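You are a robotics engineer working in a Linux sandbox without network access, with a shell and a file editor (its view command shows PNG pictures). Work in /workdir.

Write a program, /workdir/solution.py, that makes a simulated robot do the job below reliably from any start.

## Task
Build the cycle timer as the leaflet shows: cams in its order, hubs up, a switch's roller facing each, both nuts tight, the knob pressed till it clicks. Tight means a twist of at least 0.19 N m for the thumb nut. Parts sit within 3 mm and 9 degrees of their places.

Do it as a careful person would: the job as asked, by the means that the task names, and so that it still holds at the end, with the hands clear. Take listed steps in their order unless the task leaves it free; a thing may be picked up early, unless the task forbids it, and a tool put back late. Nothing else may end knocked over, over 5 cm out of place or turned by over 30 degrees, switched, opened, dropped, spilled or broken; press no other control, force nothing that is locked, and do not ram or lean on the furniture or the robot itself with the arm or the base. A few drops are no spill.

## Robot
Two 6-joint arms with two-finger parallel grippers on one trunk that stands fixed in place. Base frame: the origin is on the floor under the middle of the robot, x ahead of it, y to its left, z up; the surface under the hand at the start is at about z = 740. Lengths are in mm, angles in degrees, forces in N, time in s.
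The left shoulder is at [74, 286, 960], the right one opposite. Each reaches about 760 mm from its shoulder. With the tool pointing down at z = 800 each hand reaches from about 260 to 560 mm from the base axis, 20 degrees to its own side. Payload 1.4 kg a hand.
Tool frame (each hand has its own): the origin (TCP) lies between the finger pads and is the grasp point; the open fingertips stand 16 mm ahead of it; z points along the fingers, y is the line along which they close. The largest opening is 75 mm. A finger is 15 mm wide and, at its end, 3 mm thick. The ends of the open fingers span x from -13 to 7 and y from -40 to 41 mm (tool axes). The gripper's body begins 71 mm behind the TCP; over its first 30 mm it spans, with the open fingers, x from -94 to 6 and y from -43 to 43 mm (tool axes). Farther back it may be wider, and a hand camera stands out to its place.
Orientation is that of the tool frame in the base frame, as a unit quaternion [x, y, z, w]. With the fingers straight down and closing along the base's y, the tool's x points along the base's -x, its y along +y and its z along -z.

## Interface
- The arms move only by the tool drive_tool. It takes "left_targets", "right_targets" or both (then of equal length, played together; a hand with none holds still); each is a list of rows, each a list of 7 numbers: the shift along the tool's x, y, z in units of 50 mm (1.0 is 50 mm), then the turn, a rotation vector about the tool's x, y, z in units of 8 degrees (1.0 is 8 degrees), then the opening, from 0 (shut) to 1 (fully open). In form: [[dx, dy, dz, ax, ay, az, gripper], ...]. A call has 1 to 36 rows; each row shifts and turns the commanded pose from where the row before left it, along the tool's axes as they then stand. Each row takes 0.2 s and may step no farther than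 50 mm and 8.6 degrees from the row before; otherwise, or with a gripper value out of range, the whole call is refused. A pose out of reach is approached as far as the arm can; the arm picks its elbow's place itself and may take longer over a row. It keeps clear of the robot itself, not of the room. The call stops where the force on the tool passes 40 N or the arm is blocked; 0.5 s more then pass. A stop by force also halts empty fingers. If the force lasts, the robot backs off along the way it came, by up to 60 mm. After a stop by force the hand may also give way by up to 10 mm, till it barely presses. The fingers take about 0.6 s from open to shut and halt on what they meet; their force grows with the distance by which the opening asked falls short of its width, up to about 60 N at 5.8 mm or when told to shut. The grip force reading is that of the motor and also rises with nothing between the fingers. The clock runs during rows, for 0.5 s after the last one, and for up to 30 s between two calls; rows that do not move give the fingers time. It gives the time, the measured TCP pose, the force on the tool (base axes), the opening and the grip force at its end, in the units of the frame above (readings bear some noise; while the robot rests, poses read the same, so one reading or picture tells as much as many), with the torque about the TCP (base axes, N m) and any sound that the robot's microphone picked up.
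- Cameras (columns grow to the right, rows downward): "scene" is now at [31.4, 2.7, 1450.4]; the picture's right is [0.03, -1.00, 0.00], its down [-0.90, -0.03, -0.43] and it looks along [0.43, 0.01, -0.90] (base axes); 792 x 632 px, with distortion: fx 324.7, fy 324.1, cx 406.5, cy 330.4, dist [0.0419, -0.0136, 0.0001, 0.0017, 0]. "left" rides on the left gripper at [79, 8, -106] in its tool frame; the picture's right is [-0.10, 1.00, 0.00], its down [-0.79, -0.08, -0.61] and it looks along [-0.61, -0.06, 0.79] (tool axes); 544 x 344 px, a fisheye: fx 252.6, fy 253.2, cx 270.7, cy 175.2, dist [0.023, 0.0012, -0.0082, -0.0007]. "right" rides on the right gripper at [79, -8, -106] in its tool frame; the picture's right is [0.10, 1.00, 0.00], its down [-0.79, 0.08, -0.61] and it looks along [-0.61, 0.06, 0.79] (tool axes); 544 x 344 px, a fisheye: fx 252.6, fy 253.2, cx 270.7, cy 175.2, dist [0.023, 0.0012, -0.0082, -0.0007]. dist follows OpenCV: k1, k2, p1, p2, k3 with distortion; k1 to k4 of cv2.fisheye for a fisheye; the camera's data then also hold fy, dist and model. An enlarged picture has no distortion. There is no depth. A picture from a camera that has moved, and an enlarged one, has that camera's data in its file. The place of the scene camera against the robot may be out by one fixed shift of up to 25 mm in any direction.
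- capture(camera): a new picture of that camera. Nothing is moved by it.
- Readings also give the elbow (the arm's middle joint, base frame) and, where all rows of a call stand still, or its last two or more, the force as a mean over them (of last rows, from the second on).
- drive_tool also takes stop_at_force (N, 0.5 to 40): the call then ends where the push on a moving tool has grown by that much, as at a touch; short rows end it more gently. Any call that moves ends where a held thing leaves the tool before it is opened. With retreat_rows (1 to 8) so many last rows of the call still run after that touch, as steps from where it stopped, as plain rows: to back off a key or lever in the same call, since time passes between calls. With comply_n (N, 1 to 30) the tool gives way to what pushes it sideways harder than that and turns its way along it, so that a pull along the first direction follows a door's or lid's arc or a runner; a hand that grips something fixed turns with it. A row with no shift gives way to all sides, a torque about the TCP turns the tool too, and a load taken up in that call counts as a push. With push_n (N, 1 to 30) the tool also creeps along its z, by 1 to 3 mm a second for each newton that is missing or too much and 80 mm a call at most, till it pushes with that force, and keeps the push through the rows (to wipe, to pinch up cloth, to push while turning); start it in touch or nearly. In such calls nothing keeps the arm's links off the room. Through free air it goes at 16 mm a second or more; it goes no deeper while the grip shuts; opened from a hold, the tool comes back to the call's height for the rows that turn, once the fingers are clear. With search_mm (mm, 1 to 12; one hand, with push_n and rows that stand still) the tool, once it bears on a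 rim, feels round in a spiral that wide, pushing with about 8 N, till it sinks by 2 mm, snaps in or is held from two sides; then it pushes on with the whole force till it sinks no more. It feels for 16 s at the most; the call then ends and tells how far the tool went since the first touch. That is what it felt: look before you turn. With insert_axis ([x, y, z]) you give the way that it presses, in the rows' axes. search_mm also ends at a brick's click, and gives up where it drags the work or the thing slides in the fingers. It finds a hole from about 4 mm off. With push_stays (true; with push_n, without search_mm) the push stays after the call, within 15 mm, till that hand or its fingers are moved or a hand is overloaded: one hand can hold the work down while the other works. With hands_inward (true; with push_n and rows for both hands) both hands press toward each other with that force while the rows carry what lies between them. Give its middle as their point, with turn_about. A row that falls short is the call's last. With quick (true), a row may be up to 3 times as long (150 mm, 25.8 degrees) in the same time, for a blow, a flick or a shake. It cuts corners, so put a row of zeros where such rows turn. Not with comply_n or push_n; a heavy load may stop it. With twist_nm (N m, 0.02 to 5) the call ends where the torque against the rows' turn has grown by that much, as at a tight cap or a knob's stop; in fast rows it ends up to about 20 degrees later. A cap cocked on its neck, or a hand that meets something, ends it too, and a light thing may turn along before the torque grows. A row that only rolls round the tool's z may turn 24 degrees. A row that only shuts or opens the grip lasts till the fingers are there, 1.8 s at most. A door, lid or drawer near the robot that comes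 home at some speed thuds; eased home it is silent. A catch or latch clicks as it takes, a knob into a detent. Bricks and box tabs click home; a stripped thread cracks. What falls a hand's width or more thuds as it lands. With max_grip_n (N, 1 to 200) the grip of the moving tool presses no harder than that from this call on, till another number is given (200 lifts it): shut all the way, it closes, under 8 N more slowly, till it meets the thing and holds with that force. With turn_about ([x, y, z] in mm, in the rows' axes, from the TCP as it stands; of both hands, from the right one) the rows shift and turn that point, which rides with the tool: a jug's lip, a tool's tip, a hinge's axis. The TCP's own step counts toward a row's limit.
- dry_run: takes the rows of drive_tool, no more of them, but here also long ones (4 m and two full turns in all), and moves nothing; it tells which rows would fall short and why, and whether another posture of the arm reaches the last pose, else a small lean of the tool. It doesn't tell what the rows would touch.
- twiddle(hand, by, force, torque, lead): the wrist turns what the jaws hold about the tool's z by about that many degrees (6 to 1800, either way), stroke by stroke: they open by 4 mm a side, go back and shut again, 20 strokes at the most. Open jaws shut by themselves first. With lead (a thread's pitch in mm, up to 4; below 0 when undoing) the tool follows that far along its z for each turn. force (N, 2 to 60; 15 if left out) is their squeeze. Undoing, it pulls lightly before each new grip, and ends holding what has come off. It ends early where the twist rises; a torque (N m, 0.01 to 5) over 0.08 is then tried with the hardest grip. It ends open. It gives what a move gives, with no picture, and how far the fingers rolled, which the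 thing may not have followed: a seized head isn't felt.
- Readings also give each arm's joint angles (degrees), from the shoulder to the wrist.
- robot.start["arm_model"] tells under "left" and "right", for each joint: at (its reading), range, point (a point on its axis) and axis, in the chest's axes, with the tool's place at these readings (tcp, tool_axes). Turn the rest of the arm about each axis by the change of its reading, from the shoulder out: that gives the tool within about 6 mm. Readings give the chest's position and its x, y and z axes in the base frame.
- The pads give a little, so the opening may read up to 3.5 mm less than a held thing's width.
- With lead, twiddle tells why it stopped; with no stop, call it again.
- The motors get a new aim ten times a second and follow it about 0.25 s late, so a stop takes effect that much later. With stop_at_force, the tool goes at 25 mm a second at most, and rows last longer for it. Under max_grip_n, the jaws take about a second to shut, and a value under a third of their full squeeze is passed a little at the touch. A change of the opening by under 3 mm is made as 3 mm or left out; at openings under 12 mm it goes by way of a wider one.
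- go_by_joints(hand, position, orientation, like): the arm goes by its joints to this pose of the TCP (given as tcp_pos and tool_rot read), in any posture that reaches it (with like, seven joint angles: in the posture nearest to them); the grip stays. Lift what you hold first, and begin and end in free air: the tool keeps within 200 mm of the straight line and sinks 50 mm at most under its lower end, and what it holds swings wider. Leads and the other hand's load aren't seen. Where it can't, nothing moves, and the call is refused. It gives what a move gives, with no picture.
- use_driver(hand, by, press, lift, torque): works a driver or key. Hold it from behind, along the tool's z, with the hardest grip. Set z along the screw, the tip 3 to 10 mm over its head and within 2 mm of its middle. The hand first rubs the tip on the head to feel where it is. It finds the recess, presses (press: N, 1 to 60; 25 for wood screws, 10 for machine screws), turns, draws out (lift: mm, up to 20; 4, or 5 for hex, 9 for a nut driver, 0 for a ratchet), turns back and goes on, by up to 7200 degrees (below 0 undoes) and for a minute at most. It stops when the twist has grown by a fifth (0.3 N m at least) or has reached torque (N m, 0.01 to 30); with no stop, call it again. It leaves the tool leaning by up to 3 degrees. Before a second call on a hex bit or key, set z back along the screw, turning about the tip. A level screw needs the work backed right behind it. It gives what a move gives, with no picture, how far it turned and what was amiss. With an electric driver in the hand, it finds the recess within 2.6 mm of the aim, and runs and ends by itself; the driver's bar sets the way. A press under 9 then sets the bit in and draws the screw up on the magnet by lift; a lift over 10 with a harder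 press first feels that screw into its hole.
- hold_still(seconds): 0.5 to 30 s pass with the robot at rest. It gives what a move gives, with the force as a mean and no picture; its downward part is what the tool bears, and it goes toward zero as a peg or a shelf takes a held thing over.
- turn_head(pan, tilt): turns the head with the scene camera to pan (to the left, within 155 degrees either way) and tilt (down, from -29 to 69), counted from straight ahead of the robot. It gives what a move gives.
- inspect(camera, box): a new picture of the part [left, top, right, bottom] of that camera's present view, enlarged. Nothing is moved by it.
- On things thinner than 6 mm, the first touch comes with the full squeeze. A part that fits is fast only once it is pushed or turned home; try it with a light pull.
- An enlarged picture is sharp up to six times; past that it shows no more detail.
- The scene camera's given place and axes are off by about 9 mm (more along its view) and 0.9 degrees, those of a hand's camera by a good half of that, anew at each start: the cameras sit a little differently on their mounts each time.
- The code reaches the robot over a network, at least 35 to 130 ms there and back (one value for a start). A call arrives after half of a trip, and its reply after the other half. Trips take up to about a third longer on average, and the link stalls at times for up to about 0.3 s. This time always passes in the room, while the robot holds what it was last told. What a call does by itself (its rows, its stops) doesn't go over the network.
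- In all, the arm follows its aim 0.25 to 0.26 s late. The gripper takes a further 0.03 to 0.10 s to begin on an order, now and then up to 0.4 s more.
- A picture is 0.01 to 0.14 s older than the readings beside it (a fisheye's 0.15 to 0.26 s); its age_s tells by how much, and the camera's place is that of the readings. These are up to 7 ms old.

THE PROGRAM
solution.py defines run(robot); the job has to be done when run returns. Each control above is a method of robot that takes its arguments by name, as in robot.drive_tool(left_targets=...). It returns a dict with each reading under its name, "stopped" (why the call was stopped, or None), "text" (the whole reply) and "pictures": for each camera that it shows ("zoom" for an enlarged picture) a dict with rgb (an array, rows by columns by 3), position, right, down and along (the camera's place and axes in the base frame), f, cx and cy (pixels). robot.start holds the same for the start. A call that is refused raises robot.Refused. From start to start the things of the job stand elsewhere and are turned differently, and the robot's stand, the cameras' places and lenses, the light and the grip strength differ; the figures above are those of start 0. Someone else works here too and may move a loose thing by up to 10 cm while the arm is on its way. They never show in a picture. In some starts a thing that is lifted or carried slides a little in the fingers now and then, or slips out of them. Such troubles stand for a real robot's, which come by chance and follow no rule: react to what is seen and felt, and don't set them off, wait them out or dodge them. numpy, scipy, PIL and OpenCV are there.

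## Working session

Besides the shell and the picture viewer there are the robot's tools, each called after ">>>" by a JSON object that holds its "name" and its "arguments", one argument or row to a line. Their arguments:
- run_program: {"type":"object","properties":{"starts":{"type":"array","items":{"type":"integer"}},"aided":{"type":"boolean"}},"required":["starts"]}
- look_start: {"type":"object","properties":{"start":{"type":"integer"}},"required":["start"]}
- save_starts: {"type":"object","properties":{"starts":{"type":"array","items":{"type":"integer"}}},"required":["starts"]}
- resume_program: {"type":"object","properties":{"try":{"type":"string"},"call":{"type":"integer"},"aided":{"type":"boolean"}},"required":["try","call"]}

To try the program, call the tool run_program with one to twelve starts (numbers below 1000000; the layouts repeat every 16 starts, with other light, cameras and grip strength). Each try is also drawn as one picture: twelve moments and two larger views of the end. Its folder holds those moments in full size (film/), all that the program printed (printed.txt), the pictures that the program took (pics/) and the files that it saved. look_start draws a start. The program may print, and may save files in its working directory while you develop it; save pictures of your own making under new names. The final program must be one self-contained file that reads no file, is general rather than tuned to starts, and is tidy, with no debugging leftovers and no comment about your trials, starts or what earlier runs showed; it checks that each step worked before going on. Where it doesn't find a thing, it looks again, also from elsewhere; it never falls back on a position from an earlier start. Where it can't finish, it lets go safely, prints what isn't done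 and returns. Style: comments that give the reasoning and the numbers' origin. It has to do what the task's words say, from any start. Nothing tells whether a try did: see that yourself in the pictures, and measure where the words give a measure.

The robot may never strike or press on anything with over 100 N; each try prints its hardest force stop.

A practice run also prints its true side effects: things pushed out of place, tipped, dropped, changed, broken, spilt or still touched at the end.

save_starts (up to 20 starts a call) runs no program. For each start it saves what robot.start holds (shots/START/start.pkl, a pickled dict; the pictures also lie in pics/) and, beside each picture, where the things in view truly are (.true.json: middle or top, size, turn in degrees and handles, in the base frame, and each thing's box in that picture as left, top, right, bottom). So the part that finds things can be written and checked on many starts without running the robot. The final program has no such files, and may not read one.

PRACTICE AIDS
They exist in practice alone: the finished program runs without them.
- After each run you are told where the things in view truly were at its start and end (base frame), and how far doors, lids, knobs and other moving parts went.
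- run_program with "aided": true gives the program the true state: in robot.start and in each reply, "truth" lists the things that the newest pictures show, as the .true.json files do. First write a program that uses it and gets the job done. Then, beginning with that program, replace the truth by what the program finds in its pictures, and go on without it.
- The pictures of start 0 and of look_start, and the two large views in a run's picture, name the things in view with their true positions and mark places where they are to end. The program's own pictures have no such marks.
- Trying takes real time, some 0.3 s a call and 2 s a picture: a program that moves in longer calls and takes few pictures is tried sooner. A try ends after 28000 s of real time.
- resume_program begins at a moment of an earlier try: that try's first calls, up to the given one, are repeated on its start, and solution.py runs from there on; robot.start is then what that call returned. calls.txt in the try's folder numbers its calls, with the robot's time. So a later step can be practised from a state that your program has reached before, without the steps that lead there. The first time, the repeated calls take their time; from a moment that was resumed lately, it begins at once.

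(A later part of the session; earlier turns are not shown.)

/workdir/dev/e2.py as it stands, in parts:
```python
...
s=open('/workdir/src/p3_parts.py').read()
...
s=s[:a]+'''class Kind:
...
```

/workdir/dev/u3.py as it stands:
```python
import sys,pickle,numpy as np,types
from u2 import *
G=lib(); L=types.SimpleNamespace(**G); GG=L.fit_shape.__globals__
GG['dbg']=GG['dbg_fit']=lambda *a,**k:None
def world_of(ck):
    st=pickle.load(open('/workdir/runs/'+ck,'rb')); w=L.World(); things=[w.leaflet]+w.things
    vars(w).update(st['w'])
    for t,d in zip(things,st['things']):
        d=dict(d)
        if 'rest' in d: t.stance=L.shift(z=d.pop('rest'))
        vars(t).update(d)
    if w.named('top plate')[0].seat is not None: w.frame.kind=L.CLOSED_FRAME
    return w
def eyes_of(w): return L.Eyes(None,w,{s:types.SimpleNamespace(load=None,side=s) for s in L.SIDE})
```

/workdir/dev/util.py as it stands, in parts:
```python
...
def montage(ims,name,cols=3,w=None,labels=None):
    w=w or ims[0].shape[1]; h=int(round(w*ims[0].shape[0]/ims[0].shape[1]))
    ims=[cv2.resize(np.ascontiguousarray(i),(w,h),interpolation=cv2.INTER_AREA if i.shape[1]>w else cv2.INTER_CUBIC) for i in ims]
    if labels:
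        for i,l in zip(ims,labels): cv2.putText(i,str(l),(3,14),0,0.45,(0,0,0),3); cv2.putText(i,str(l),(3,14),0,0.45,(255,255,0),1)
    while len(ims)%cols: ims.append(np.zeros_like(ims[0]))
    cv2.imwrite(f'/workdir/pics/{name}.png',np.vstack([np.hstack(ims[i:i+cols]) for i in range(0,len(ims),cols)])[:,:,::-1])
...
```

>>> {"name": "run_program", "arguments": {
  "starts": [82,83,84,86,88,89,90,91,92,93,94,95]
}}

```text
start 82: the program ran to its end; ended at 1574 s after 962 calls; force stops 0; side effects: none; picture: runs/030_start82/film.png
truly, at the start (base frame, mm): timer frame middle [514.0, 145.0, 799.0], turned 96.0 degrees; ratchet wheel middle [332.0, 66.0, 744.0], turned 143.0 degrees; switch spacer middle [387.0, 215.0, 744.0], turned -54.0 degrees; blue cam middle [641.0, 323.0, 745.0], turned -126.0 degrees; micro switch middle [465.0, -19.0, 745.0], turned 66.0 degrees; green cam middle [619.0, 75.0, 745.0], turned 31.0 degrees; micro switch middle [285.0, -12.0, 745.0], turned -116.0 degrees; yellow cam middle [611.0, 447.0, 745.0], turned -142.0 degrees; micro switch middle [362.0, -151.0, 745.0], turned -82.0 degrees; red cam middle [685.0, 154.0, 745.0], turned -71.0 degrees; micro switch middle [390.0, -282.0, 745.0], turned -17.0 degrees; white cam middle [585.0, 281.0, 745.0], turned -118.0 degrees; micro switch middle [492.0, -232.0, 745.0], turned 100.0 degrees; top plate middle [561.0, -101.0, 753.0], turned -117.0 degrees; cycle dial middle [763.0, 210.0, 744.0], turned 24.0 degrees; thumb nut middle [408.0, 25.0, 748.0], turned 77.0 degrees
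truly, at the end (base frame, mm): timer frame middle [514.0, 145.0, 799.0], turned 96.0 degrees; ratchet wheel middle [516.0, 125.0, 774.0], turned 96.0 degrees; switch spacer middle [511.0, 172.0, 774.0], turned 95.0 degrees; blue cam middle [516.0, 125.0, 783.0], turned 96.0 degrees; micro switch middle [512.0, 169.0, 794.0], turned 96.0 degrees; green cam middle [516.0, 125.0, 794.0], turned 96.0 degrees; micro switch middle [511.0, 169.0, 783.0], turned 96.0 degrees; yellow cam middle [516.0, 125.0, 805.0], turned 96.0 degrees; micro switch middle [512.0, 169.0, 827.0], turned 96.0 degrees; red cam middle [516.0, 125.0, 816.0], turned 96.0 degrees; micro switch middle [512.0, 169.0, 816.0], turned 96.0 degrees; white cam middle [518.0, 125.0, 827.0], turned 95.0 degrees; micro switch middle [512.0, 169.0, 805.0], turned 96.0 degrees; top plate middle [514.0, 145.0, 835.0], turned 96.0 degrees; cycle dial middle [517.0, 125.0, 841.0], turned 96.0 degrees; thumb nut middle [521.0, 77.0, 845.0], turned -133.0 degrees
The cycle timer is built.
steps left 0 sim 1574 real 5696 cpu 136

start 83: the program ran to its end; ended at 1385 s after 832 calls; force stops 0; side effects: none; picture: runs/030_start83/film.png
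truly, at the start (base frame, mm): timer frame middle [429.0, 178.0, 799.0], turned -68.0 degrees; ratchet wheel middle [277.0, 286.0, 744.0], turned -37.0 degrees; switch spacer middle [278.0, 184.0, 744.0], turned -61.0 degrees; blue cam middle [551.0, 257.0, 745.0], turned -129.0 degrees; micro switch middle [563.0, -141.0, 745.0], turned 6.0 degrees; green cam middle [549.0, 399.0, 745.0], turned 6.0 degrees; micro switch middle [503.0, -60.0, 745.0], turned -82.0 degrees; yellow cam middle [317.0, 370.0, 745.0], turned -89.0 degrees; micro switch middle [537.0, 177.0, 745.0], turned 54.0 degrees; red cam middle [404.0, 323.0, 745.0], turned 35.0 degrees; micro switch middle [312.0, -141.0, 745.0], turned 178.0 degrees; white cam middle [523.0, 478.0, 745.0], turned 77.0 degrees; micro switch middle [432.0, -118.0, 745.0], turned -43.0 degrees; top plate middle [587.0, 32.0, 753.0], turned -108.0 degrees; cycle dial middle [345.0, 559.0, 744.0], turned -99.0 degrees; thumb nut middle [330.0, -46.0, 748.0], turned -175.0 degrees
truly, at the end (base frame, mm): timer frame middle [429.0, 178.0, 799.0], turned -68.0 degrees; ratchet wheel middle [421.0, 197.0, 774.0], turned -68.0 degrees; switch spacer middle [439.0, 154.0, 774.0], turned -68.0 degrees; blue cam middle [421.0, 197.0, 783.0], turned -68.0 degrees; micro switch middle [438.0, 156.0, 816.0], turned -68.0 degrees; green cam middle [421.0, 197.0, 794.0], turned -68.0 degrees; micro switch middle [437.0, 156.0, 805.0], turned -68.0 degrees; yellow cam middle [421.0, 197.0, 805.0], turned -68.0 degrees; micro switch middle [438.0, 155.0, 827.0], turned -68.0 degrees; red cam middle [421.0, 197.0, 816.0], turned -68.0 degrees; micro switch middle [438.0, 156.0, 783.0], turned -68.0 degrees; white cam middle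 [420.0, 196.0, 827.0], turned -68.0 degrees; micro switch middle [438.0, 156.0, 794.0], turned -68.0 degrees; top plate middle [429.0, 179.0, 835.0], turned -68.0 degrees; cycle dial middle [421.0, 197.0, 841.0], turned -68.0 degrees; thumb nut middle [454.0, 115.0, 845.0], turned 42.0 degrees
The cycle timer is built.
steps left 0 sim 1385 real 5225 cpu 122

start 84: the program ran to its end; ended at 1951 s after 1171 calls; force stops 0; side effects: none; picture: runs/030_start84/film.png
truly, at the start (base frame, mm): timer frame middle [540.0, 174.0, 799.0], turned -93.0 degrees; ratchet wheel middle [439.0, 210.0, 744.0], turned 21.0 degrees; switch spacer middle [335.0, 11.0, 744.0], turned -47.0 degrees; blue cam middle [562.0, 310.0, 745.0], turned -77.0 degrees; micro switch middle [408.0, -73.0, 745.0], turned -114.0 degrees; green cam middle [649.0, 306.0, 745.0], turned -20.0 degrees; micro switch middle [378.0, 90.0, 745.0], turned 27.0 degrees; yellow cam middle [658.0, 377.0, 745.0], turned -83.0 degrees; micro switch middle [538.0, -214.0, 745.0], turned -46.0 degrees; red cam middle [478.0, 349.0, 745.0], turned -40.0 degrees; micro switch middle [337.0, -70.0, 745.0], turned 35.0 degrees; white cam middle [642.0, 135.0, 745.0], turned 96.0 degrees; micro switch middle [478.0, -116.0, 745.0], turned 133.0 degrees; top plate middle [629.0, -40.0, 753.0], turned -89.0 degrees; cycle dial middle [370.0, 515.0, 744.0], turned -106.0 degrees; thumb nut middle [445.0, 117.0, 748.0], turned -180.0 degrees
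truly, at the end (base frame, mm): timer frame middle [562.0, 189.0, 799.0], turned -114.0 degrees; ratchet wheel middle [570.0, 207.0, 774.0], turned -113.0 degrees; switch spacer middle [551.0, 164.0, 774.0], turned -113.0 degrees; blue cam middle [570.0, 207.0, 783.0], turned -113.0 degrees; micro switch middle [553.0, 166.0, 805.0], turned -116.0 degrees; green cam middle [570.0, 207.0, 794.0], turned -114.0 degrees; micro switch middle [552.0, 167.0, 783.0], turned -114.0 degrees; yellow cam middle [570.0, 207.0, 805.0], turned -114.0 degrees; micro switch middle [553.0, 166.0, 827.0], turned -116.0 degrees; red cam middle [570.0, 207.0, 816.0], turned -115.0 degrees; micro switch middle [553.0, 167.0, 794.0], turned -114.0 degrees; white cam middle [569.0, 207.0, 827.0], turned -113.0 degrees; micro switch middle [553.0, 166.0, 816.0], turned -114.0 degrees; top plate middle [562.0, 188.0, 835.0], turned -114.0 degrees; cycle dial middle [570.0, 207.0, 841.0], turned -114.0 degrees; thumb nut middle [589.0, 251.0, 845.0], turned 16.0 degrees
At the white cam: a pose is out of the left arm's reach
At the top plate: the top plate is out of reach
At the top plate: a pose is out of the right arm's reach
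At the top plate: the top plate is out of reach
At the top plate: the top plate was not found
At the top plate: the top plate is held so that it cannot be fitted
The cycle timer is built.
steps left 0 sim 1951 real 6907 cpu 169

start 86: the program ran to its end; ended at 1219 s after 726 calls; force stops 0; side effects: none; picture: runs/030_start86/film.png
truly, at the start (base frame, mm): timer frame middle [377.0, 137.0, 799.0], turned -85.0 degrees; ratchet wheel middle [430.0, 297.0, 744.0], turned 82.0 degrees; switch spacer middle [575.0, -140.0, 744.0], turned -37.0 degrees; blue cam middle [387.0, 424.0, 745.0], turned -51.0 degrees; micro switch middle [403.0, -12.0, 745.0], turned -61.0 degrees; green cam middle [280.0, 158.0, 745.0], turned 47.0 degrees; micro switch middle [312.0, -131.0, 745.0], turned 58.0 degrees; yellow cam middle [281.0, 249.0, 745.0], turned -86.0 degrees; micro switch middle [322.0, -42.0, 745.0], turned -160.0 degrees; red cam middle [536.0, 157.0, 745.0], turned 137.0 degrees; micro switch middle [236.0, -105.0, 745.0], turned -74.0 degrees; white cam middle [472.0, 386.0, 745.0], turned -68.0 degrees; micro switch middle [365.0, -266.0, 745.0], turned 45.0 degrees; top plate middle [479.0, -39.0, 753.0], turned -81.0 degrees; cycle dial middle [357.0, 516.0, 744.0], turned -128.0 degrees; thumb nut middle [472.0, 135.0, 748.0], turned -97.0 degrees
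truly, at the end (base frame, mm): timer frame middle [377.0, 137.0, 799.0], turned -85.0 degrees; ratchet wheel middle [376.0, 157.0, 774.0], turned -85.0 degrees; switch spacer middle [380.0, 110.0, 774.0], turned 93.0 degrees; blue cam middle [376.0, 157.0, 783.0], turned -85.0 degrees; micro switch middle [379.0, 113.0, 816.0], turned -85.0 degrees; green cam middle [376.0, 157.0, 794.0], turned -85.0 degrees; micro switch middle [379.0, 113.0, 805.0], turned -85.0 degrees; yellow cam middle [376.0, 157.0, 805.0], turned -85.0 degrees; micro switch middle [379.0, 113.0, 783.0], turned -85.0 degrees; red cam middle [376.0, 157.0, 816.0], turned -85.0 degrees; micro switch middle [379.0, 113.0, 794.0], turned -85.0 degrees; white cam middle [374.0, 157.0, 827.0], turned -85.0 degrees; micro switch middle [380.0, 113.0, 827.0], turned -85.0 degrees; top plate middle [377.0, 138.0, 835.0], turned -86.0 degrees; cycle dial middle [375.0, 157.0, 841.0], turned -86.0 degrees; thumb nut middle [371.0, 205.0, 845.0], turned 41.0 degrees
The cycle timer is built.
steps left 0 sim 1218 real 4827 cpu 114

start 88: the program ran to its end; ended at 1292 s after 791 calls; force stops 0; side effects: none; picture: runs/030_start88/film.png
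truly, at the start (base frame, mm): timer frame middle [406.0, 169.0, 799.0], turned -96.0 degrees; ratchet wheel middle [268.0, 216.0, 744.0], turned 25.0 degrees; switch spacer middle [208.0, -168.0, 744.0], turned 75.0 degrees; blue cam middle [548.0, 407.0, 745.0], turned -173.0 degrees; micro switch middle [395.0, 35.0, 745.0], turned -139.0 degrees; green cam middle [529.0, 328.0, 745.0], turned 63.0 degrees; micro switch middle [337.0, -113.0, 745.0], turned 121.0 degrees; yellow cam middle [325.0, 461.0, 745.0], turned -90.0 degrees; micro switch middle [330.0, -195.0, 745.0], turned 13.0 degrees; red cam middle [288.0, 38.0, 745.0], turned 57.0 degrees; micro switch middle [213.0, 47.0, 745.0], turned -135.0 degrees; white cam middle [523.0, 76.0, 745.0], turned -96.0 degrees; micro switch middle [399.0, -228.0, 745.0], turned -142.0 degrees; top plate middle [491.0, -59.0, 753.0], turned -96.0 degrees; cycle dial middle [452.0, 369.0, 744.0], turned -132.0 degrees; thumb nut middle [544.0, 132.0, 748.0], turned 101.0 degrees
truly, at the end (base frame, mm): timer frame middle [406.0, 169.0, 799.0], turned -96.0 degrees; ratchet wheel middle [408.0, 189.0, 774.0], turned -96.0 degrees; switch spacer middle [403.0, 142.0, 774.0], turned -96.0 degrees; blue cam middle [408.0, 189.0, 783.0], turned -96.0 degrees; micro switch middle [403.0, 145.0, 783.0], turned -96.0 degrees; green cam middle [408.0, 190.0, 794.0], turned -96.0 degrees; micro switch middle [403.0, 145.0, 794.0], turned -96.0 degrees; yellow cam middle [408.0, 189.0, 805.0], turned -96.0 degrees; micro switch middle [403.0, 145.0, 805.0], turned -96.0 degrees; red cam middle [408.0, 189.0, 816.0], turned -96.0 degrees; micro switch middle [403.0, 145.0, 816.0], turned -95.0 degrees; white cam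 middle [406.0, 190.0, 827.0], turned -96.0 degrees; micro switch middle [403.0, 145.0, 827.0], turned -97.0 degrees; top plate middle [406.0, 170.0, 835.0], turned -97.0 degrees; cycle dial middle [408.0, 189.0, 841.0], turned -96.0 degrees; thumb nut middle [414.0, 237.0, 845.0], turned -10.0 degrees
The cycle timer is built.
steps left 0 sim 1292 real 5182 cpu 114

start 89: the program ran to its end; ended at 1395 s after 862 calls; force stops 0; side effects: none; picture: runs/030_start89/film.png
truly, at the start (base frame, mm): timer frame middle [421.0, 165.0, 799.0], turned -93.0 degrees; ratchet wheel middle [539.0, 106.0, 744.0], turned 13.0 degrees; switch spacer middle [301.0, -192.0, 744.0], turned 171.0 degrees; blue cam middle [459.0, 410.0, 745.0], turned -77.0 degrees; micro switch middle [522.0, 196.0, 745.0], turned -14.0 degrees; green cam middle [549.0, 301.0, 745.0], turned -102.0 degrees; micro switch middle [288.0, 220.0, 745.0], turned -92.0 degrees; yellow cam middle [360.0, 438.0, 745.0], turned -78.0 degrees; micro switch middle [308.0, 88.0, 745.0], turned 39.0 degrees; red cam middle [396.0, 305.0, 745.0], turned 153.0 degrees; micro switch middle [380.0, -205.0, 745.0], turned -9.0 degrees; white cam middle [468.0, 340.0, 745.0], turned 83.0 degrees; micro switch middle [567.0, -205.0, 745.0], turned -164.0 degrees; top plate middle [478.0, -85.0, 753.0], turned -132.0 degrees; cycle dial middle [334.0, 542.0, 744.0], turned -136.0 degrees; thumb nut middle [231.0, 74.0, 748.0], turned -114.0 degrees
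truly, at the end (base frame, mm): timer frame middle [421.0, 165.0, 799.0], turned -93.0 degrees; ratchet wheel middle [422.0, 185.0, 774.0], turned -93.0 degrees; switch spacer middle [420.0, 138.0, 774.0], turned 88.0 degrees; blue cam middle [422.0, 185.0, 783.0], turned -93.0 degrees; micro switch middle [420.0, 141.0, 805.0], turned -93.0 degrees; green cam middle [422.0, 185.0, 794.0], turned -93.0 degrees; micro switch middle [419.0, 141.0, 783.0], turned -93.0 degrees; yellow cam middle [422.0, 185.0, 805.0], turned -93.0 degrees; micro switch middle [420.0, 141.0, 794.0], turned -93.0 degrees; red cam middle [422.0, 185.0, 816.0], turned -93.0 degrees; micro switch middle [420.0, 141.0, 816.0], turned -93.0 degrees; white cam middle [420.0, 185.0, 827.0], turned -92.0 degrees; micro switch middle [420.0, 142.0, 827.0], turned -93.0 degrees; top plate middle [421.0, 165.0, 835.0], turned -93.0 degrees; cycle dial middle [422.0, 185.0, 841.0], turned -93.0 degrees; thumb nut middle [418.0, 97.0, 845.0], turned -37.0 degrees
The cycle timer is built.
steps left 0 sim 1395 real 5413 cpu 124

start 90: the program ran to its end; ended at 1407 s after 852 calls; force stops 0; side effects: none; picture: runs/030_start90/film.png
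truly, at the start (base frame, mm): timer frame middle [485.0, 150.0, 799.0], turned -88.0 degrees; ratchet wheel middle [518.0, 416.0, 744.0], turned -119.0 degrees; switch spacer middle [495.0, -168.0, 744.0], turned -93.0 degrees; blue cam middle [418.0, 369.0, 745.0], turned -72.0 degrees; micro switch middle [574.0, 98.0, 745.0], turned 163.0 degrees; green cam middle [432.0, 271.0, 745.0], turned 94.0 degrees; micro switch middle [301.0, -53.0, 745.0], turned 171.0 degrees; yellow cam middle [252.0, 324.0, 745.0], turned -43.0 degrees; micro switch middle [399.0, -85.0, 745.0], turned 117.0 degrees; red cam middle [381.0, 102.0, 745.0], turned 70.0 degrees; micro switch middle [293.0, 103.0, 745.0], turned 161.0 degrees; white cam middle [390.0, 193.0, 745.0], turned -121.0 degrees; micro switch middle [348.0, -225.0, 745.0], turned -70.0 degrees; top plate middle [570.0, -53.0, 753.0], turned -60.0 degrees; cycle dial middle [309.0, 507.0, 744.0], turned -140.0 degrees; thumb nut middle [269.0, 21.0, 748.0], turned -162.0 degrees
truly, at the end (base frame, mm): timer frame middle [485.0, 150.0, 799.0], turned -88.0 degrees; ratchet wheel middle [484.0, 170.0, 774.0], turned -88.0 degrees; switch spacer middle [485.0, 122.0, 774.0], turned 92.0 degrees; blue cam middle [484.0, 170.0, 783.0], turned -87.0 degrees; micro switch middle [486.0, 126.0, 827.0], turned -88.0 degrees; green cam middle [484.0, 170.0, 794.0], turned -88.0 degrees; micro switch middle [486.0, 126.0, 794.0], turned -88.0 degrees; yellow cam middle [484.0, 170.0, 805.0], turned -88.0 degrees; micro switch middle [485.0, 125.0, 805.0], turned -88.0 degrees; red cam middle [484.0, 170.0, 816.0], turned -88.0 degrees; micro switch middle [486.0, 125.0, 783.0], turned -87.0 degrees; white cam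 middle [482.0, 170.0, 827.0], turned -88.0 degrees; micro switch middle [486.0, 126.0, 816.0], turned -88.0 degrees; top plate middle [484.0, 149.0, 835.0], turned -88.0 degrees; cycle dial middle [484.0, 170.0, 841.0], turned -87.0 degrees; thumb nut middle [482.0, 218.0, 845.0], turned -89.0 degrees
The cycle timer is built.
steps left 0 sim 1406 real 5532 cpu 127

start 91: the program ran to its end; ended at 1350 s after 830 calls; force stops 0; side effects: none; picture: runs/030_start91/film.png
truly, at the start (base frame, mm): timer frame middle [376.0, 258.0, 799.0], turned -48.0 degrees; ratchet wheel middle [195.0, 192.0, 744.0], turned -50.0 degrees; switch spacer middle [544.0, 79.0, 744.0], turned -134.0 degrees; blue cam middle [306.0, 403.0, 745.0], turned -173.0 degrees; micro switch middle [405.0, 401.0, 745.0], turned 177.0 degrees; green cam middle [222.0, 385.0, 745.0], turned -102.0 degrees; micro switch middle [374.0, 68.0, 745.0], turned -78.0 degrees; yellow cam middle [280.0, 204.0, 745.0], turned -1.0 degrees; micro switch middle [239.0, 122.0, 745.0], turned 57.0 degrees; red cam middle [495.0, 342.0, 745.0], turned 158.0 degrees; micro switch middle [571.0, -99.0, 745.0], turned 33.0 degrees; white cam middle [210.0, 581.0, 745.0], turned -115.0 degrees; micro switch middle [637.0, 8.0, 745.0], turned 94.0 degrees; top plate middle [613.0, 196.0, 753.0], turned -52.0 degrees; cycle dial middle [169.0, 451.0, 744.0], turned -63.0 degrees; thumb nut middle [336.0, 148.0, 748.0], turned -87.0 degrees
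truly, at the end (base frame, mm): timer frame middle [375.0, 257.0, 799.0], turned -48.0 degrees; ratchet wheel middle [361.0, 272.0, 774.0], turned -48.0 degrees; switch spacer middle [393.0, 238.0, 774.0], turned -48.0 degrees; blue cam middle [362.0, 272.0, 783.0], turned -48.0 degrees; micro switch middle [391.0, 240.0, 805.0], turned -48.0 degrees; green cam middle [362.0, 272.0, 794.0], turned -48.0 degrees; micro switch middle [392.0, 239.0, 783.0], turned -47.0 degrees; yellow cam middle [362.0, 272.0, 805.0], turned -48.0 degrees; micro switch middle [392.0, 240.0, 794.0], turned -49.0 degrees; red cam middle [362.0, 272.0, 816.0], turned -48.0 degrees; micro switch middle [391.0, 240.0, 816.0], turned -48.0 degrees; white cam middle [360.0, 271.0, 827.0], turned -48.0 degrees; micro switch middle [391.0, 240.0, 827.0], turned -49.0 degrees; top plate middle [375.0, 258.0, 835.0], turned -48.0 degrees; cycle dial middle [362.0, 273.0, 841.0], turned -48.0 degrees; thumb nut middle [330.0, 308.0, 845.0], turned -118.0 degrees
The cycle timer is built.
steps left 0 sim 1350 real 5398 cpu 122

start 92: the program ran to its end; ended at 1749 s after 1054 calls; force stops 0; side effects: none; picture: runs/030_start92/film.png
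truly, at the start (base frame, mm): timer frame middle [497.0, 97.0, 799.0], turned -85.0 degrees; ratchet wheel middle [352.0, 121.0, 744.0], turned -46.0 degrees; switch spacer middle [580.0, -14.0, 744.0], turned -117.0 degrees; blue cam middle [612.0, 354.0, 745.0], turned 12.0 degrees; micro switch middle [454.0, -291.0, 745.0], turned 151.0 degrees; green cam middle [603.0, 229.0, 745.0], turned -162.0 degrees; micro switch middle [402.0, -178.0, 745.0], turned -35.0 degrees; yellow cam middle [324.0, 270.0, 745.0], turned -95.0 degrees; micro switch middle [365.0, -278.0, 745.0], turned -24.0 degrees; red cam middle [605.0, 107.0, 745.0], turned 89.0 degrees; micro switch middle [359.0, -37.0, 745.0], turned -11.0 degrees; white cam middle [517.0, 356.0, 745.0], turned -117.0 degrees; micro switch middle [432.0, -34.0, 745.0], turned 108.0 degrees; top plate middle [524.0, -163.0, 753.0], turned -87.0 degrees; cycle dial middle [361.0, 452.0, 744.0], turned -111.0 degrees; thumb nut middle [323.0, 22.0, 748.0], turned -76.0 degrees
truly, at the end (base frame, mm): timer frame middle [497.0, 97.0, 799.0], turned -85.0 degrees; ratchet wheel middle [496.0, 117.0, 774.0], turned -85.0 degrees; switch spacer middle [499.0, 70.0, 774.0], turned 95.0 degrees; blue cam middle [496.0, 117.0, 783.0], turned -85.0 degrees; micro switch middle [500.0, 73.0, 805.0], turned -86.0 degrees; green cam middle [496.0, 117.0, 794.0], turned -85.0 degrees; micro switch middle [500.0, 73.0, 827.0], turned -86.0 degrees; yellow cam middle [496.0, 117.0, 805.0], turned -85.0 degrees; micro switch middle [499.0, 73.0, 816.0], turned -85.0 degrees; red cam middle [496.0, 117.0, 816.0], turned -85.0 degrees; micro switch middle [500.0, 73.0, 783.0], turned -85.0 degrees; white cam middle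 [494.0, 117.0, 827.0], turned -85.0 degrees; micro switch middle [499.0, 73.0, 794.0], turned -84.0 degrees; top plate middle [498.0, 97.0, 835.0], turned -85.0 degrees; cycle dial middle [496.0, 117.0, 841.0], turned -86.0 degrees; thumb nut middle [503.0, 29.0, 845.0], turned -12.0 degrees
At the top plate: the right arm was stopped: stopped in row 5 (right hand): the held thing left the tool; the commanded pose is now the measured one
At the top plate: the left arm was stopped: stopped in row 4 (left hand): the held thing left the tool; the commanded pose is now the measured one
At the top plate: the left arm was stopped: stopped in row 5 (left hand): the held thing left the tool; the commanded pose is now the measured one
At the top plate: the top plate stuck on its way down
The cycle timer is built.
steps left 0 sim 1749 real 6174 cpu 140

start 93: the program ran to its end; ended at 1493 s after 896 calls; force stops 0; side effects: none; picture: runs/030_start93/film.png
truly, at the start (base frame, mm): timer frame middle [415.0, 206.0, 799.0], turned -177.0 degrees; ratchet wheel middle [223.0, 223.0, 744.0], turned -35.0 degrees; switch spacer middle [206.0, -117.0, 744.0], turned -147.0 degrees; blue cam middle [367.0, 397.0, 745.0], turned -34.0 degrees; micro switch middle [370.0, -155.0, 745.0], turned -148.0 degrees; green cam middle [450.0, 62.0, 745.0], turned -27.0 degrees; micro switch middle [248.0, 4.0, 745.0], turned -1.0 degrees; yellow cam middle [251.0, 309.0, 745.0], turned -75.0 degrees; micro switch middle [344.0, 93.0, 745.0], turned -82.0 degrees; red cam middle [398.0, 302.0, 745.0], turned 165.0 degrees; micro switch middle [329.0, -40.0, 745.0], turned -161.0 degrees; white cam middle [273.0, 125.0, 745.0], turned -125.0 degrees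; micro switch middle [338.0, -227.0, 745.0], turned -106.0 degrees; top plate middle [463.0, -63.0, 753.0], turned -95.0 degrees; cycle dial middle [424.0, 492.0, 744.0], turned -104.0 degrees; thumb nut middle [188.0, 43.0, 748.0], turned -4.0 degrees
truly, at the end (base frame, mm): timer frame middle [415.0, 206.0, 799.0], turned -177.0 degrees; ratchet wheel middle [435.0, 207.0, 774.0], turned -177.0 degrees; switch spacer middle [389.0, 204.0, 774.0], turned 2.0 degrees; blue cam middle [435.0, 207.0, 783.0], turned -177.0 degrees; micro switch middle [391.0, 205.0, 805.0], turned -177.0 degrees; green cam middle [435.0, 207.0, 794.0], turned -177.0 degrees; micro switch middle [391.0, 205.0, 827.0], turned -177.0 degrees; yellow cam middle [435.0, 207.0, 805.0], turned -177.0 degrees; micro switch middle [391.0, 205.0, 816.0], turned -177.0 degrees; red cam middle [435.0, 207.0, 816.0], turned -177.0 degrees; micro switch middle [392.0, 205.0, 783.0], turned -177.0 degrees; white cam middle [435.0, 209.0, 827.0], turned -177.0 degrees; micro switch middle [391.0, 205.0, 794.0], turned -178.0 degrees; top plate middle [416.0, 206.0, 835.0], turned -177.0 degrees; cycle dial middle [436.0, 207.0, 841.0], turned -177.0 degrees; thumb nut middle [483.0, 209.0, 845.0], turned -135.0 degrees
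The cycle timer is built.
steps left 0 sim 1493 real 5660 cpu 136

start 94: the program ran to its end; ended at 29 s after 12 calls; force stops 0; side effects: none; picture: runs/030_start94/film.png
truly, at the start (base frame, mm): timer frame middle [393.0, 104.0, 799.0], turned 21.0 degrees; ratchet wheel middle [270.0, 55.0, 744.0], turned -52.0 degrees; switch spacer middle [369.0, -186.0, 744.0], turned 105.0 degrees; blue cam middle [220.0, 144.0, 745.0], turned -29.0 degrees; micro switch middle [573.0, -223.0, 745.0], turned -179.0 degrees; green cam middle [369.0, 229.0, 745.0], turned -125.0 degrees; micro switch middle [400.0, -324.0, 745.0], turned -68.0 degrees; yellow cam middle [182.0, 202.0, 745.0], turned -59.0 degrees; micro switch middle [643.0, -107.0, 745.0], turned 94.0 degrees; red cam middle [301.0, 197.0, 745.0], turned 22.0 degrees; micro switch middle [324.0, -126.0, 745.0], turned -77.0 degrees; white cam middle [322.0, 316.0, 745.0], turned -67.0 degrees; micro switch middle [341.0, -39.0, 745.0], turned 119.0 degrees; top plate middle [482.0, -72.0, 753.0], turned -53.0 degrees; cycle dial middle [248.0, 355.0, 744.0], turned -72.0 degrees; thumb nut middle [516.0, -10.0, 748.0], turned -37.0 degrees
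truly, at the end (base frame, mm): timer frame middle [393.0, 104.0, 799.0], turned 21.0 degrees; ratchet wheel middle [270.0, 55.0, 744.0], turned -52.0 degrees; switch spacer middle [369.0, -186.0, 744.0], turned 105.0 degrees; blue cam middle [220.0, 144.0, 745.0], turned -29.0 degrees; micro switch middle [573.0, -223.0, 745.0], turned -179.0 degrees; green cam middle [369.0, 229.0, 745.0], turned -125.0 degrees; micro switch middle [400.0, -324.0, 745.0], turned -68.0 degrees; yellow cam middle [182.0, 202.0, 745.0], turned -59.0 degrees; micro switch middle [643.0, -107.0, 745.0], turned 94.0 degrees; red cam middle [301.0, 197.0, 745.0], turned 22.0 degrees; micro switch middle [324.0, -126.0, 745.0], turned -77.0 degrees; white cam middle [322.0, 316.0, 745.0], turned -67.0 degrees; micro switch middle [341.0, -39.0, 745.0], turned 119.0 degrees; top plate middle [482.0, -72.0, 753.0], turned -53.0 degrees; cycle dial middle [248.0, 355.0, 744.0], turned -72.0 degrees; thumb nut middle [516.0, -10.0, 748.0], turned -37.0 degrees
Stopped, because the frame was not found. Not done: all of it.
steps left 0 sim 8 real 135 cpu 24

start 95: the program ran to its end; ended at 1455 s after 927 calls; force stops 0; side effects: none; picture: runs/030_start95/film.png
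truly, at the start (base frame, mm): timer frame middle [454.0, 166.0, 799.0], turned -99.0 degrees; ratchet wheel middle [278.0, 254.0, 744.0], turned -42.0 degrees; switch spacer middle [344.0, 43.0, 744.0], turned -43.0 degrees; blue cam middle [583.0, 267.0, 745.0], turned 75.0 degrees; micro switch middle [351.0, -160.0, 745.0], turned 57.0 degrees; green cam middle [544.0, 69.0, 745.0], turned -91.0 degrees; micro switch middle [273.0, -19.0, 745.0], turned -94.0 degrees; yellow cam middle [491.0, 334.0, 745.0], turned -100.0 degrees; micro switch middle [353.0, -89.0, 745.0], turned -79.0 degrees; red cam middle [313.0, 129.0, 745.0], turned 171.0 degrees; micro switch middle [237.0, 51.0, 745.0], turned -85.0 degrees; white cam middle [573.0, 434.0, 745.0], turned -103.0 degrees; micro switch middle [562.0, -189.0, 745.0], turned 123.0 degrees; top plate middle [494.0, -70.0, 753.0], turned -96.0 degrees; cycle dial middle [503.0, 440.0, 744.0], turned -103.0 degrees; thumb nut middle [439.0, 358.0, 748.0], turned -127.0 degrees
truly, at the end (base frame, mm): timer frame middle [454.0, 166.0, 799.0], turned -99.0 degrees; ratchet wheel middle [457.0, 186.0, 774.0], turned -99.0 degrees; switch spacer middle [450.0, 139.0, 774.0], turned -98.0 degrees; blue cam middle [457.0, 186.0, 783.0], turned -99.0 degrees; micro switch middle [451.0, 142.0, 816.0], turned -99.0 degrees; green cam middle [457.0, 186.0, 794.0], turned -99.0 degrees; micro switch middle [450.0, 142.0, 794.0], turned -98.0 degrees; yellow cam middle [457.0, 185.0, 805.0], turned -99.0 degrees; micro switch middle [450.0, 141.0, 805.0], turned -99.0 degrees; red cam middle [457.0, 186.0, 816.0], turned -99.0 degrees; micro switch middle [451.0, 142.0, 783.0], turned -99.0 degrees; white cam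 middle [456.0, 186.0, 827.0], turned -99.0 degrees; micro switch middle [451.0, 142.0, 827.0], turned -99.0 degrees; top plate middle [455.0, 166.0, 835.0], turned -99.0 degrees; cycle dial middle [457.0, 186.0, 841.0], turned -99.0 degrees; thumb nut middle [444.0, 99.0, 845.0], turned -153.0 degrees
At the thumb nut: the thumb nut is not on its seat
The cycle timer is built.
steps left 0 sim 1455 real 5659 cpu 153
```

```bash
cd /workdir; cp -r src src_030; cut -c1-200 runs/030_start94/dbg.txt | head -50; ls runs/030_start94/ov runs/030_start94/pics
```

```text
   3    7.8 learn platform scene score 0.72 surprise 0.9 [-13.5   -2.79   2.52   0.51   0.33  -0.05]
   5    7.8 fit leaflet score 0.79 n 571
   5    7.8 learn leaflet scene score 0.79 surprise 2.3 [-0.   -9.14 -5.28  0.59  0.18 -0.32]
  12    7.8 fit spot spacer score 0.89 n 195 0.88 [ 372.18 -190.31  737.34] -74.61 lie 0
  12    7.8 learn spacer scene score 0.89 surprise 0.2 [ 0.   -0.    1.88  0.1  -0.18  0.  ]
  12    7.8 fit spot dial score 0.88 n 268 0.80 [247.62 355.16 745.32] -69.59 lie 0
  12    7.8 learn dial scene score 0.88 surprise 1.3 [-0.01  0.    9.84  0.47  0.45 -0.  ]
  12    7.8 fit spot green cam score 0.82 n 330 0.80 [370.85 230.57 738.23] -125.04 lie 0
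  12    7.8 learn green cam scene score 0.82 surprise 0.3 [-0.   -0.    2.62  0.04  0.06 -0.  ]
  12    7.8 fit spot thumb nut score 0.83 n 213 0.78 [459.19 252.43 736.21] -0.03 lie 0
  12    7.8 learn thumb nut scene score 0.83 surprise 0.0 [ 0.    0.    0.58 -0.02 -0.05 -0.  ]
  12    7.8 fit spot thumb nut score 0.82 n 215 0.77 [520.57 -11.4  737.7 ] 0.10 lie 0
  12    7.8 learn thumb nut scene score 0.82 surprise 0.1 [ 0.   -0.    2.07 -0.04 -0.08 -0.  ]
  12    7.8 fit spot switch score 0.80 n 303 0.76 [ 326.46 -131.7   737.72] -76.63 lie 0
  12    7.8 learn switch scene score 0.80 surprise 0.2 [ 0.   -0.    2.09  0.1  -0.05  0.  ]
  12    7.8 fit spot white cam score 0.77 n 341 0.76 [325.65 318.92 738.21] -67.99 lie 0
  12    7.8 learn white cam scene score 0.77 surprise 0.3 [-0.    0.    2.54  0.25  0.08 -0.  ]
  12    7.8 fit spot red cam score 0.78 n 343 0.75 [302.31 197.5  738.9 ] 22.51 lie 0
  12    7.8 learn red cam scene score 0.78 surprise 0.4 [-0.    0.    3.22 -0.   -0.18  0.  ]
  12    7.8 fit spot switch score 0.78 n 293 0.74 [ 405.19 -333.2   736.92] -67.75 lie 0
  12    7.8 learn switch scene score 0.78 surprise 0.2 [ 0.   -0.    1.21 -0.1  -0.32 -0.  ]
  12    7.8 fit spot top plate score 0.75 n 382 0.73 [483.75 -73.83 751.63] -52.85 lie 0
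  12    7.8 learn top plate scene score 0.75 surprise 1.4 [ 0.01 -0.    3.89  0.4  -0.59  0.  ]
  12    7.8 fit spot switch score 0.79 n 294 0.73 [342.53 -38.22 736.49] 118.58 lie 0
  12    7.8 learn switch scene score 0.79 surprise 0.1 [ 0.   -0.    0.53 -0.17 -0.13 -0.  ]
  12    7.8 fit spot blue cam score 0.75 n 334 0.70 [221.08 144.82 738.23] -29.32 lie 0
  12    7.8 learn blue cam scene score 0.75 surprise 0.3 [-0.   -0.    2.27  0.15 -0.01  0.  ]
  12    7.8 fit spot knob score 0.75 n 284 0.69 [349.15 422.94 737.43] 0.11 lie 0
  12    7.8 learn knob scene score 0.75 surprise 0.1 [-0.    0.    1.44  0.18  0.08 -0.  ]
  12    7.8 fit spot switch score 0.71 n 294 0.65 [ 575.14 -227.19  735.59] -178.86 lie 0
  12    7.8 learn switch scene score 0.71 surprise 0.1 [ 0.    0.   -0.4   0.02  0.27 -0.  ]
  12    7.8 fit spot switch score 0.68 n 282 0.60 [ 648.92 -107.01  734.54] 95.30 lie 0
  12    7.8 learn switch scene score 0.68 surprise 0.2 [-0.    0.   -1.44 -0.3   0.02  0.  ]
  12    7.8 fit spot ratchet wheel score 0.64 n 355 0.60 [269.33  54.17 743.53] -51.73 lie 0
  12    7.8 learn ratchet wheel scene score 0.64 surprise 0.9 [-0.   -0.    7.56  0.3  -0.01  0.  ]
  12    7.8 survey: missing ['yellow cam', 'frame']
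  12    7.8 LEAVING NoneType: None

  12    7.8 END steps left 0 real 135 cpu 24 
  12    7.8 state [0. 0. 0. 0. 0. 0. 0. 0. 0. 0. 0.] [0. 0. 0. 0. 0. 0. 0. 0. 0. 0. 0.] [ -6.84 -12.34   1.76   0.16   0.51  -0.31 736.06]
runs/030_start94/ov:
0005_leaflet.jpg
0012_spot_blue_cam.jpg
0012_spot_dial.jpg
0012_spot_green_cam.jpg
0012_spot_knob.jpg
0012_spot_ratchet_wheel.jpg
0012_spot_red_cam.jpg
0012_spot_spacer.jpg
0012_spot_switch.jpg
0012_spot_thumb_nut.jpg
0012_spot_top_plate.jpg
0012_spot_white_cam.jpg

runs/030_start94/pics:
000_left.json
000_left.png
000_right.json
000_right.png
000_scene.json
000_scene.png
004_scene.json
004_scene.png
005_scene.json
005_scene.png
006_zoom.json
006_zoom.png
007_scene.json
007_scene.png
008_zoom.json
008_zoom.png
009_zoom.json
009_zoom.png
010_zoom.json
010_zoom.png
012_zoom.json
012_zoom.png
013_zoom.json
013_zoom.png
015_zoom.json
015_zoom.png
```

```bash
cd /workdir; grep -n "TROUBLE\|==== STEP\|STOPPED\|TEXT" runs/030_start84/dbg.txt | cut -c1-200
```

```text
41:  13    7.0 ==== STEP 0 spacer  real 146 cpu 28
92:  53   92.8 ==== STEP 1 ratchet wheel  real 275 cpu 34
126:  80  131.4 ==== STEP 2 switch  real 365 cpu 38
164: 110  177.0 ==== STEP 3 blue cam  real 480 cpu 43
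199: 137  216.9 ==== STEP 4 switch  real 578 cpu 48
247: 173  271.2 ==== STEP 5 green cam  real 728 cpu 53
276: 197  304.6 ==== STEP 6 switch  real 805 cpu 57
329: 236  354.7 ==== STEP 7 yellow cam  real 960 cpu 62
358: 260  386.7 ==== STEP 8 switch  real 1043 cpu 66
441: 335  505.9 ==== STEP 9 red cam  real 1319 cpu 78
480: 365  545.8 ==== STEP 10 switch  real 1419 cpu 82
526: 410  627.0 ==== STEP 11 white cam  real 1640 cpu 86
570: 455  706.9 TROUBLE a pose is out of the left arm's reach 
606: 490  763.4 ==== STEP 12 top plate  real 2109 cpu 100
622: 504  795.6 TROUBLE the top plate is out of reach 
635: 517  814.4 TROUBLE a pose is out of the right arm's reach 
643: 522  821.5 TROUBLE the top plate is out of reach 
690: 621  984.6 TROUBLE the top plate was not found 
771: 719 1169.5 TROUBLE the top plate is held so that it cannot be fitted 
821: 762 1219.3 ==== STEP 13 thumb nut  real 2907 cpu 133
962: 924 1530.2 ==== STEP 14 thumb nut  real 4734 cpu 147
1108:1096 1851.5 ==== STEP 15 dial  real 6591 cpu 161
1142:1123 1883.1 ==== STEP 16 knob  real 6669 cpu 164
1194:1165 1939.4 TEXT drive_tool heard: snap
```

```bash
cd /workdir/dev; python3 - <<'E'
from u3 import *
fs=['007_scene','008_zoom','009_zoom','010_zoom','012_zoom','013_zoom']
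montage([cv2.imread('../runs/030_start94/pics/%s.png'%f)[:,:,::-1] for f in fs],'a',3,520,fs)
E
sed -n 397,410p ../src/p3_parts.py; grep -n "def colour_misfit" -A28 ../src/p3_parts.py; grep -n "'frame'" ../src/p3_parts.py
```

```text
            whole = len(kind.shape.seen_from(inv(fit.T)[:3, 3])[0])
            # A fit that has to leave its height by a twentieth of its distance is the wrong size.
            lifted = abs((inv(patch) @ fit.T)[2, 3] - rest) / norm(fit.T[:3, 3])
            if fit.score > .35 and misfit < 1.3 and fit.count > .6 * whole and lifted < .05:
                found.append((fit.score - .15 * misfit, kind, fit))
    return found


def spot_platform(view, camera):
    """The platform's fit in a wide picture from a camera that may be 30 mm off."""
    shape = Shape(0., 8.)
    shape.edge(level(rect(-1, 1, -1, 1) * PLATFORM_HALF, 0), True)
    fit = max((fit_shape(shape, inv(camera) @ PLATFORM @ shift(*offset), view, (), (15, 15, 15, 1, 1, 1), 14.)
               for offset in product((0, -18, 18), repeat=3)), key=lambda fit: fit.score)
268:def colour_misfit(kind, T, view):
269-    """How far the colour at T is from the kind's; up to 1 is usual. Each point is compared
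270-    with the table just beside it, which takes out the light's cast and any shadow's edge."""
271-    bearing = kind.face[:, :2] / norm(kind.face[:, :2], axis=1)[:, None]
272-    beside = level(bearing * ((bearing @ kind.outline.T).max(1)[:, None] + 10), -kind.rest)
273-    uv = view.pixels(apply(T, np.stack([kind.face, beside])))
274-    own, table = sample(view.rgb, uv)[:, view.inside(uv, 0).all(0)] + 8.
275-    if len(own) < 5:
276-        return np.inf
277-    c = np.log(own / table)
278-    seen = np.median([c[:, 0] - c[:, 1], c[:, 2] - c[:, 1], c.mean(1)], axis=1)
279-    tint = .14 + .3 * norm(kind.colour[:2])
280-    return norm((seen - kind.colour) / (tint, tint, .45 + .3 * abs(kind.colour[2])))
281-
282-
283-def turns(kind, repeats, within=180., pixels=3.):
284-    """Yaws to try, spaced so that the rim moves by so many pixels of the search."""
285-    step = deg(pixels / kind.scale / kind.radius)
286-    count = int(min(within, repeats / 2) / step)
287-    return np.arange(-count, count + 1) * step
288-
289-
290-def round_search_scale(kind):
291-    """Coarse enough to blur a disc's teeth into a circle."""
292-    return .55 if kind.disc else kind.scale
293-
294-
295-def recognise_disc(kind, T, view, radius, turn, screens, leeway):
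296-    """The rim gives a disc's place and the hole its turn. From afar the ratchet's rim is a
240:        Kind('frame', frame_shape(), rect(-82, 82, -42, 42), SHAFT_TOP,
262:CLOSED_FRAME = copy(KINDS['frame'])
```

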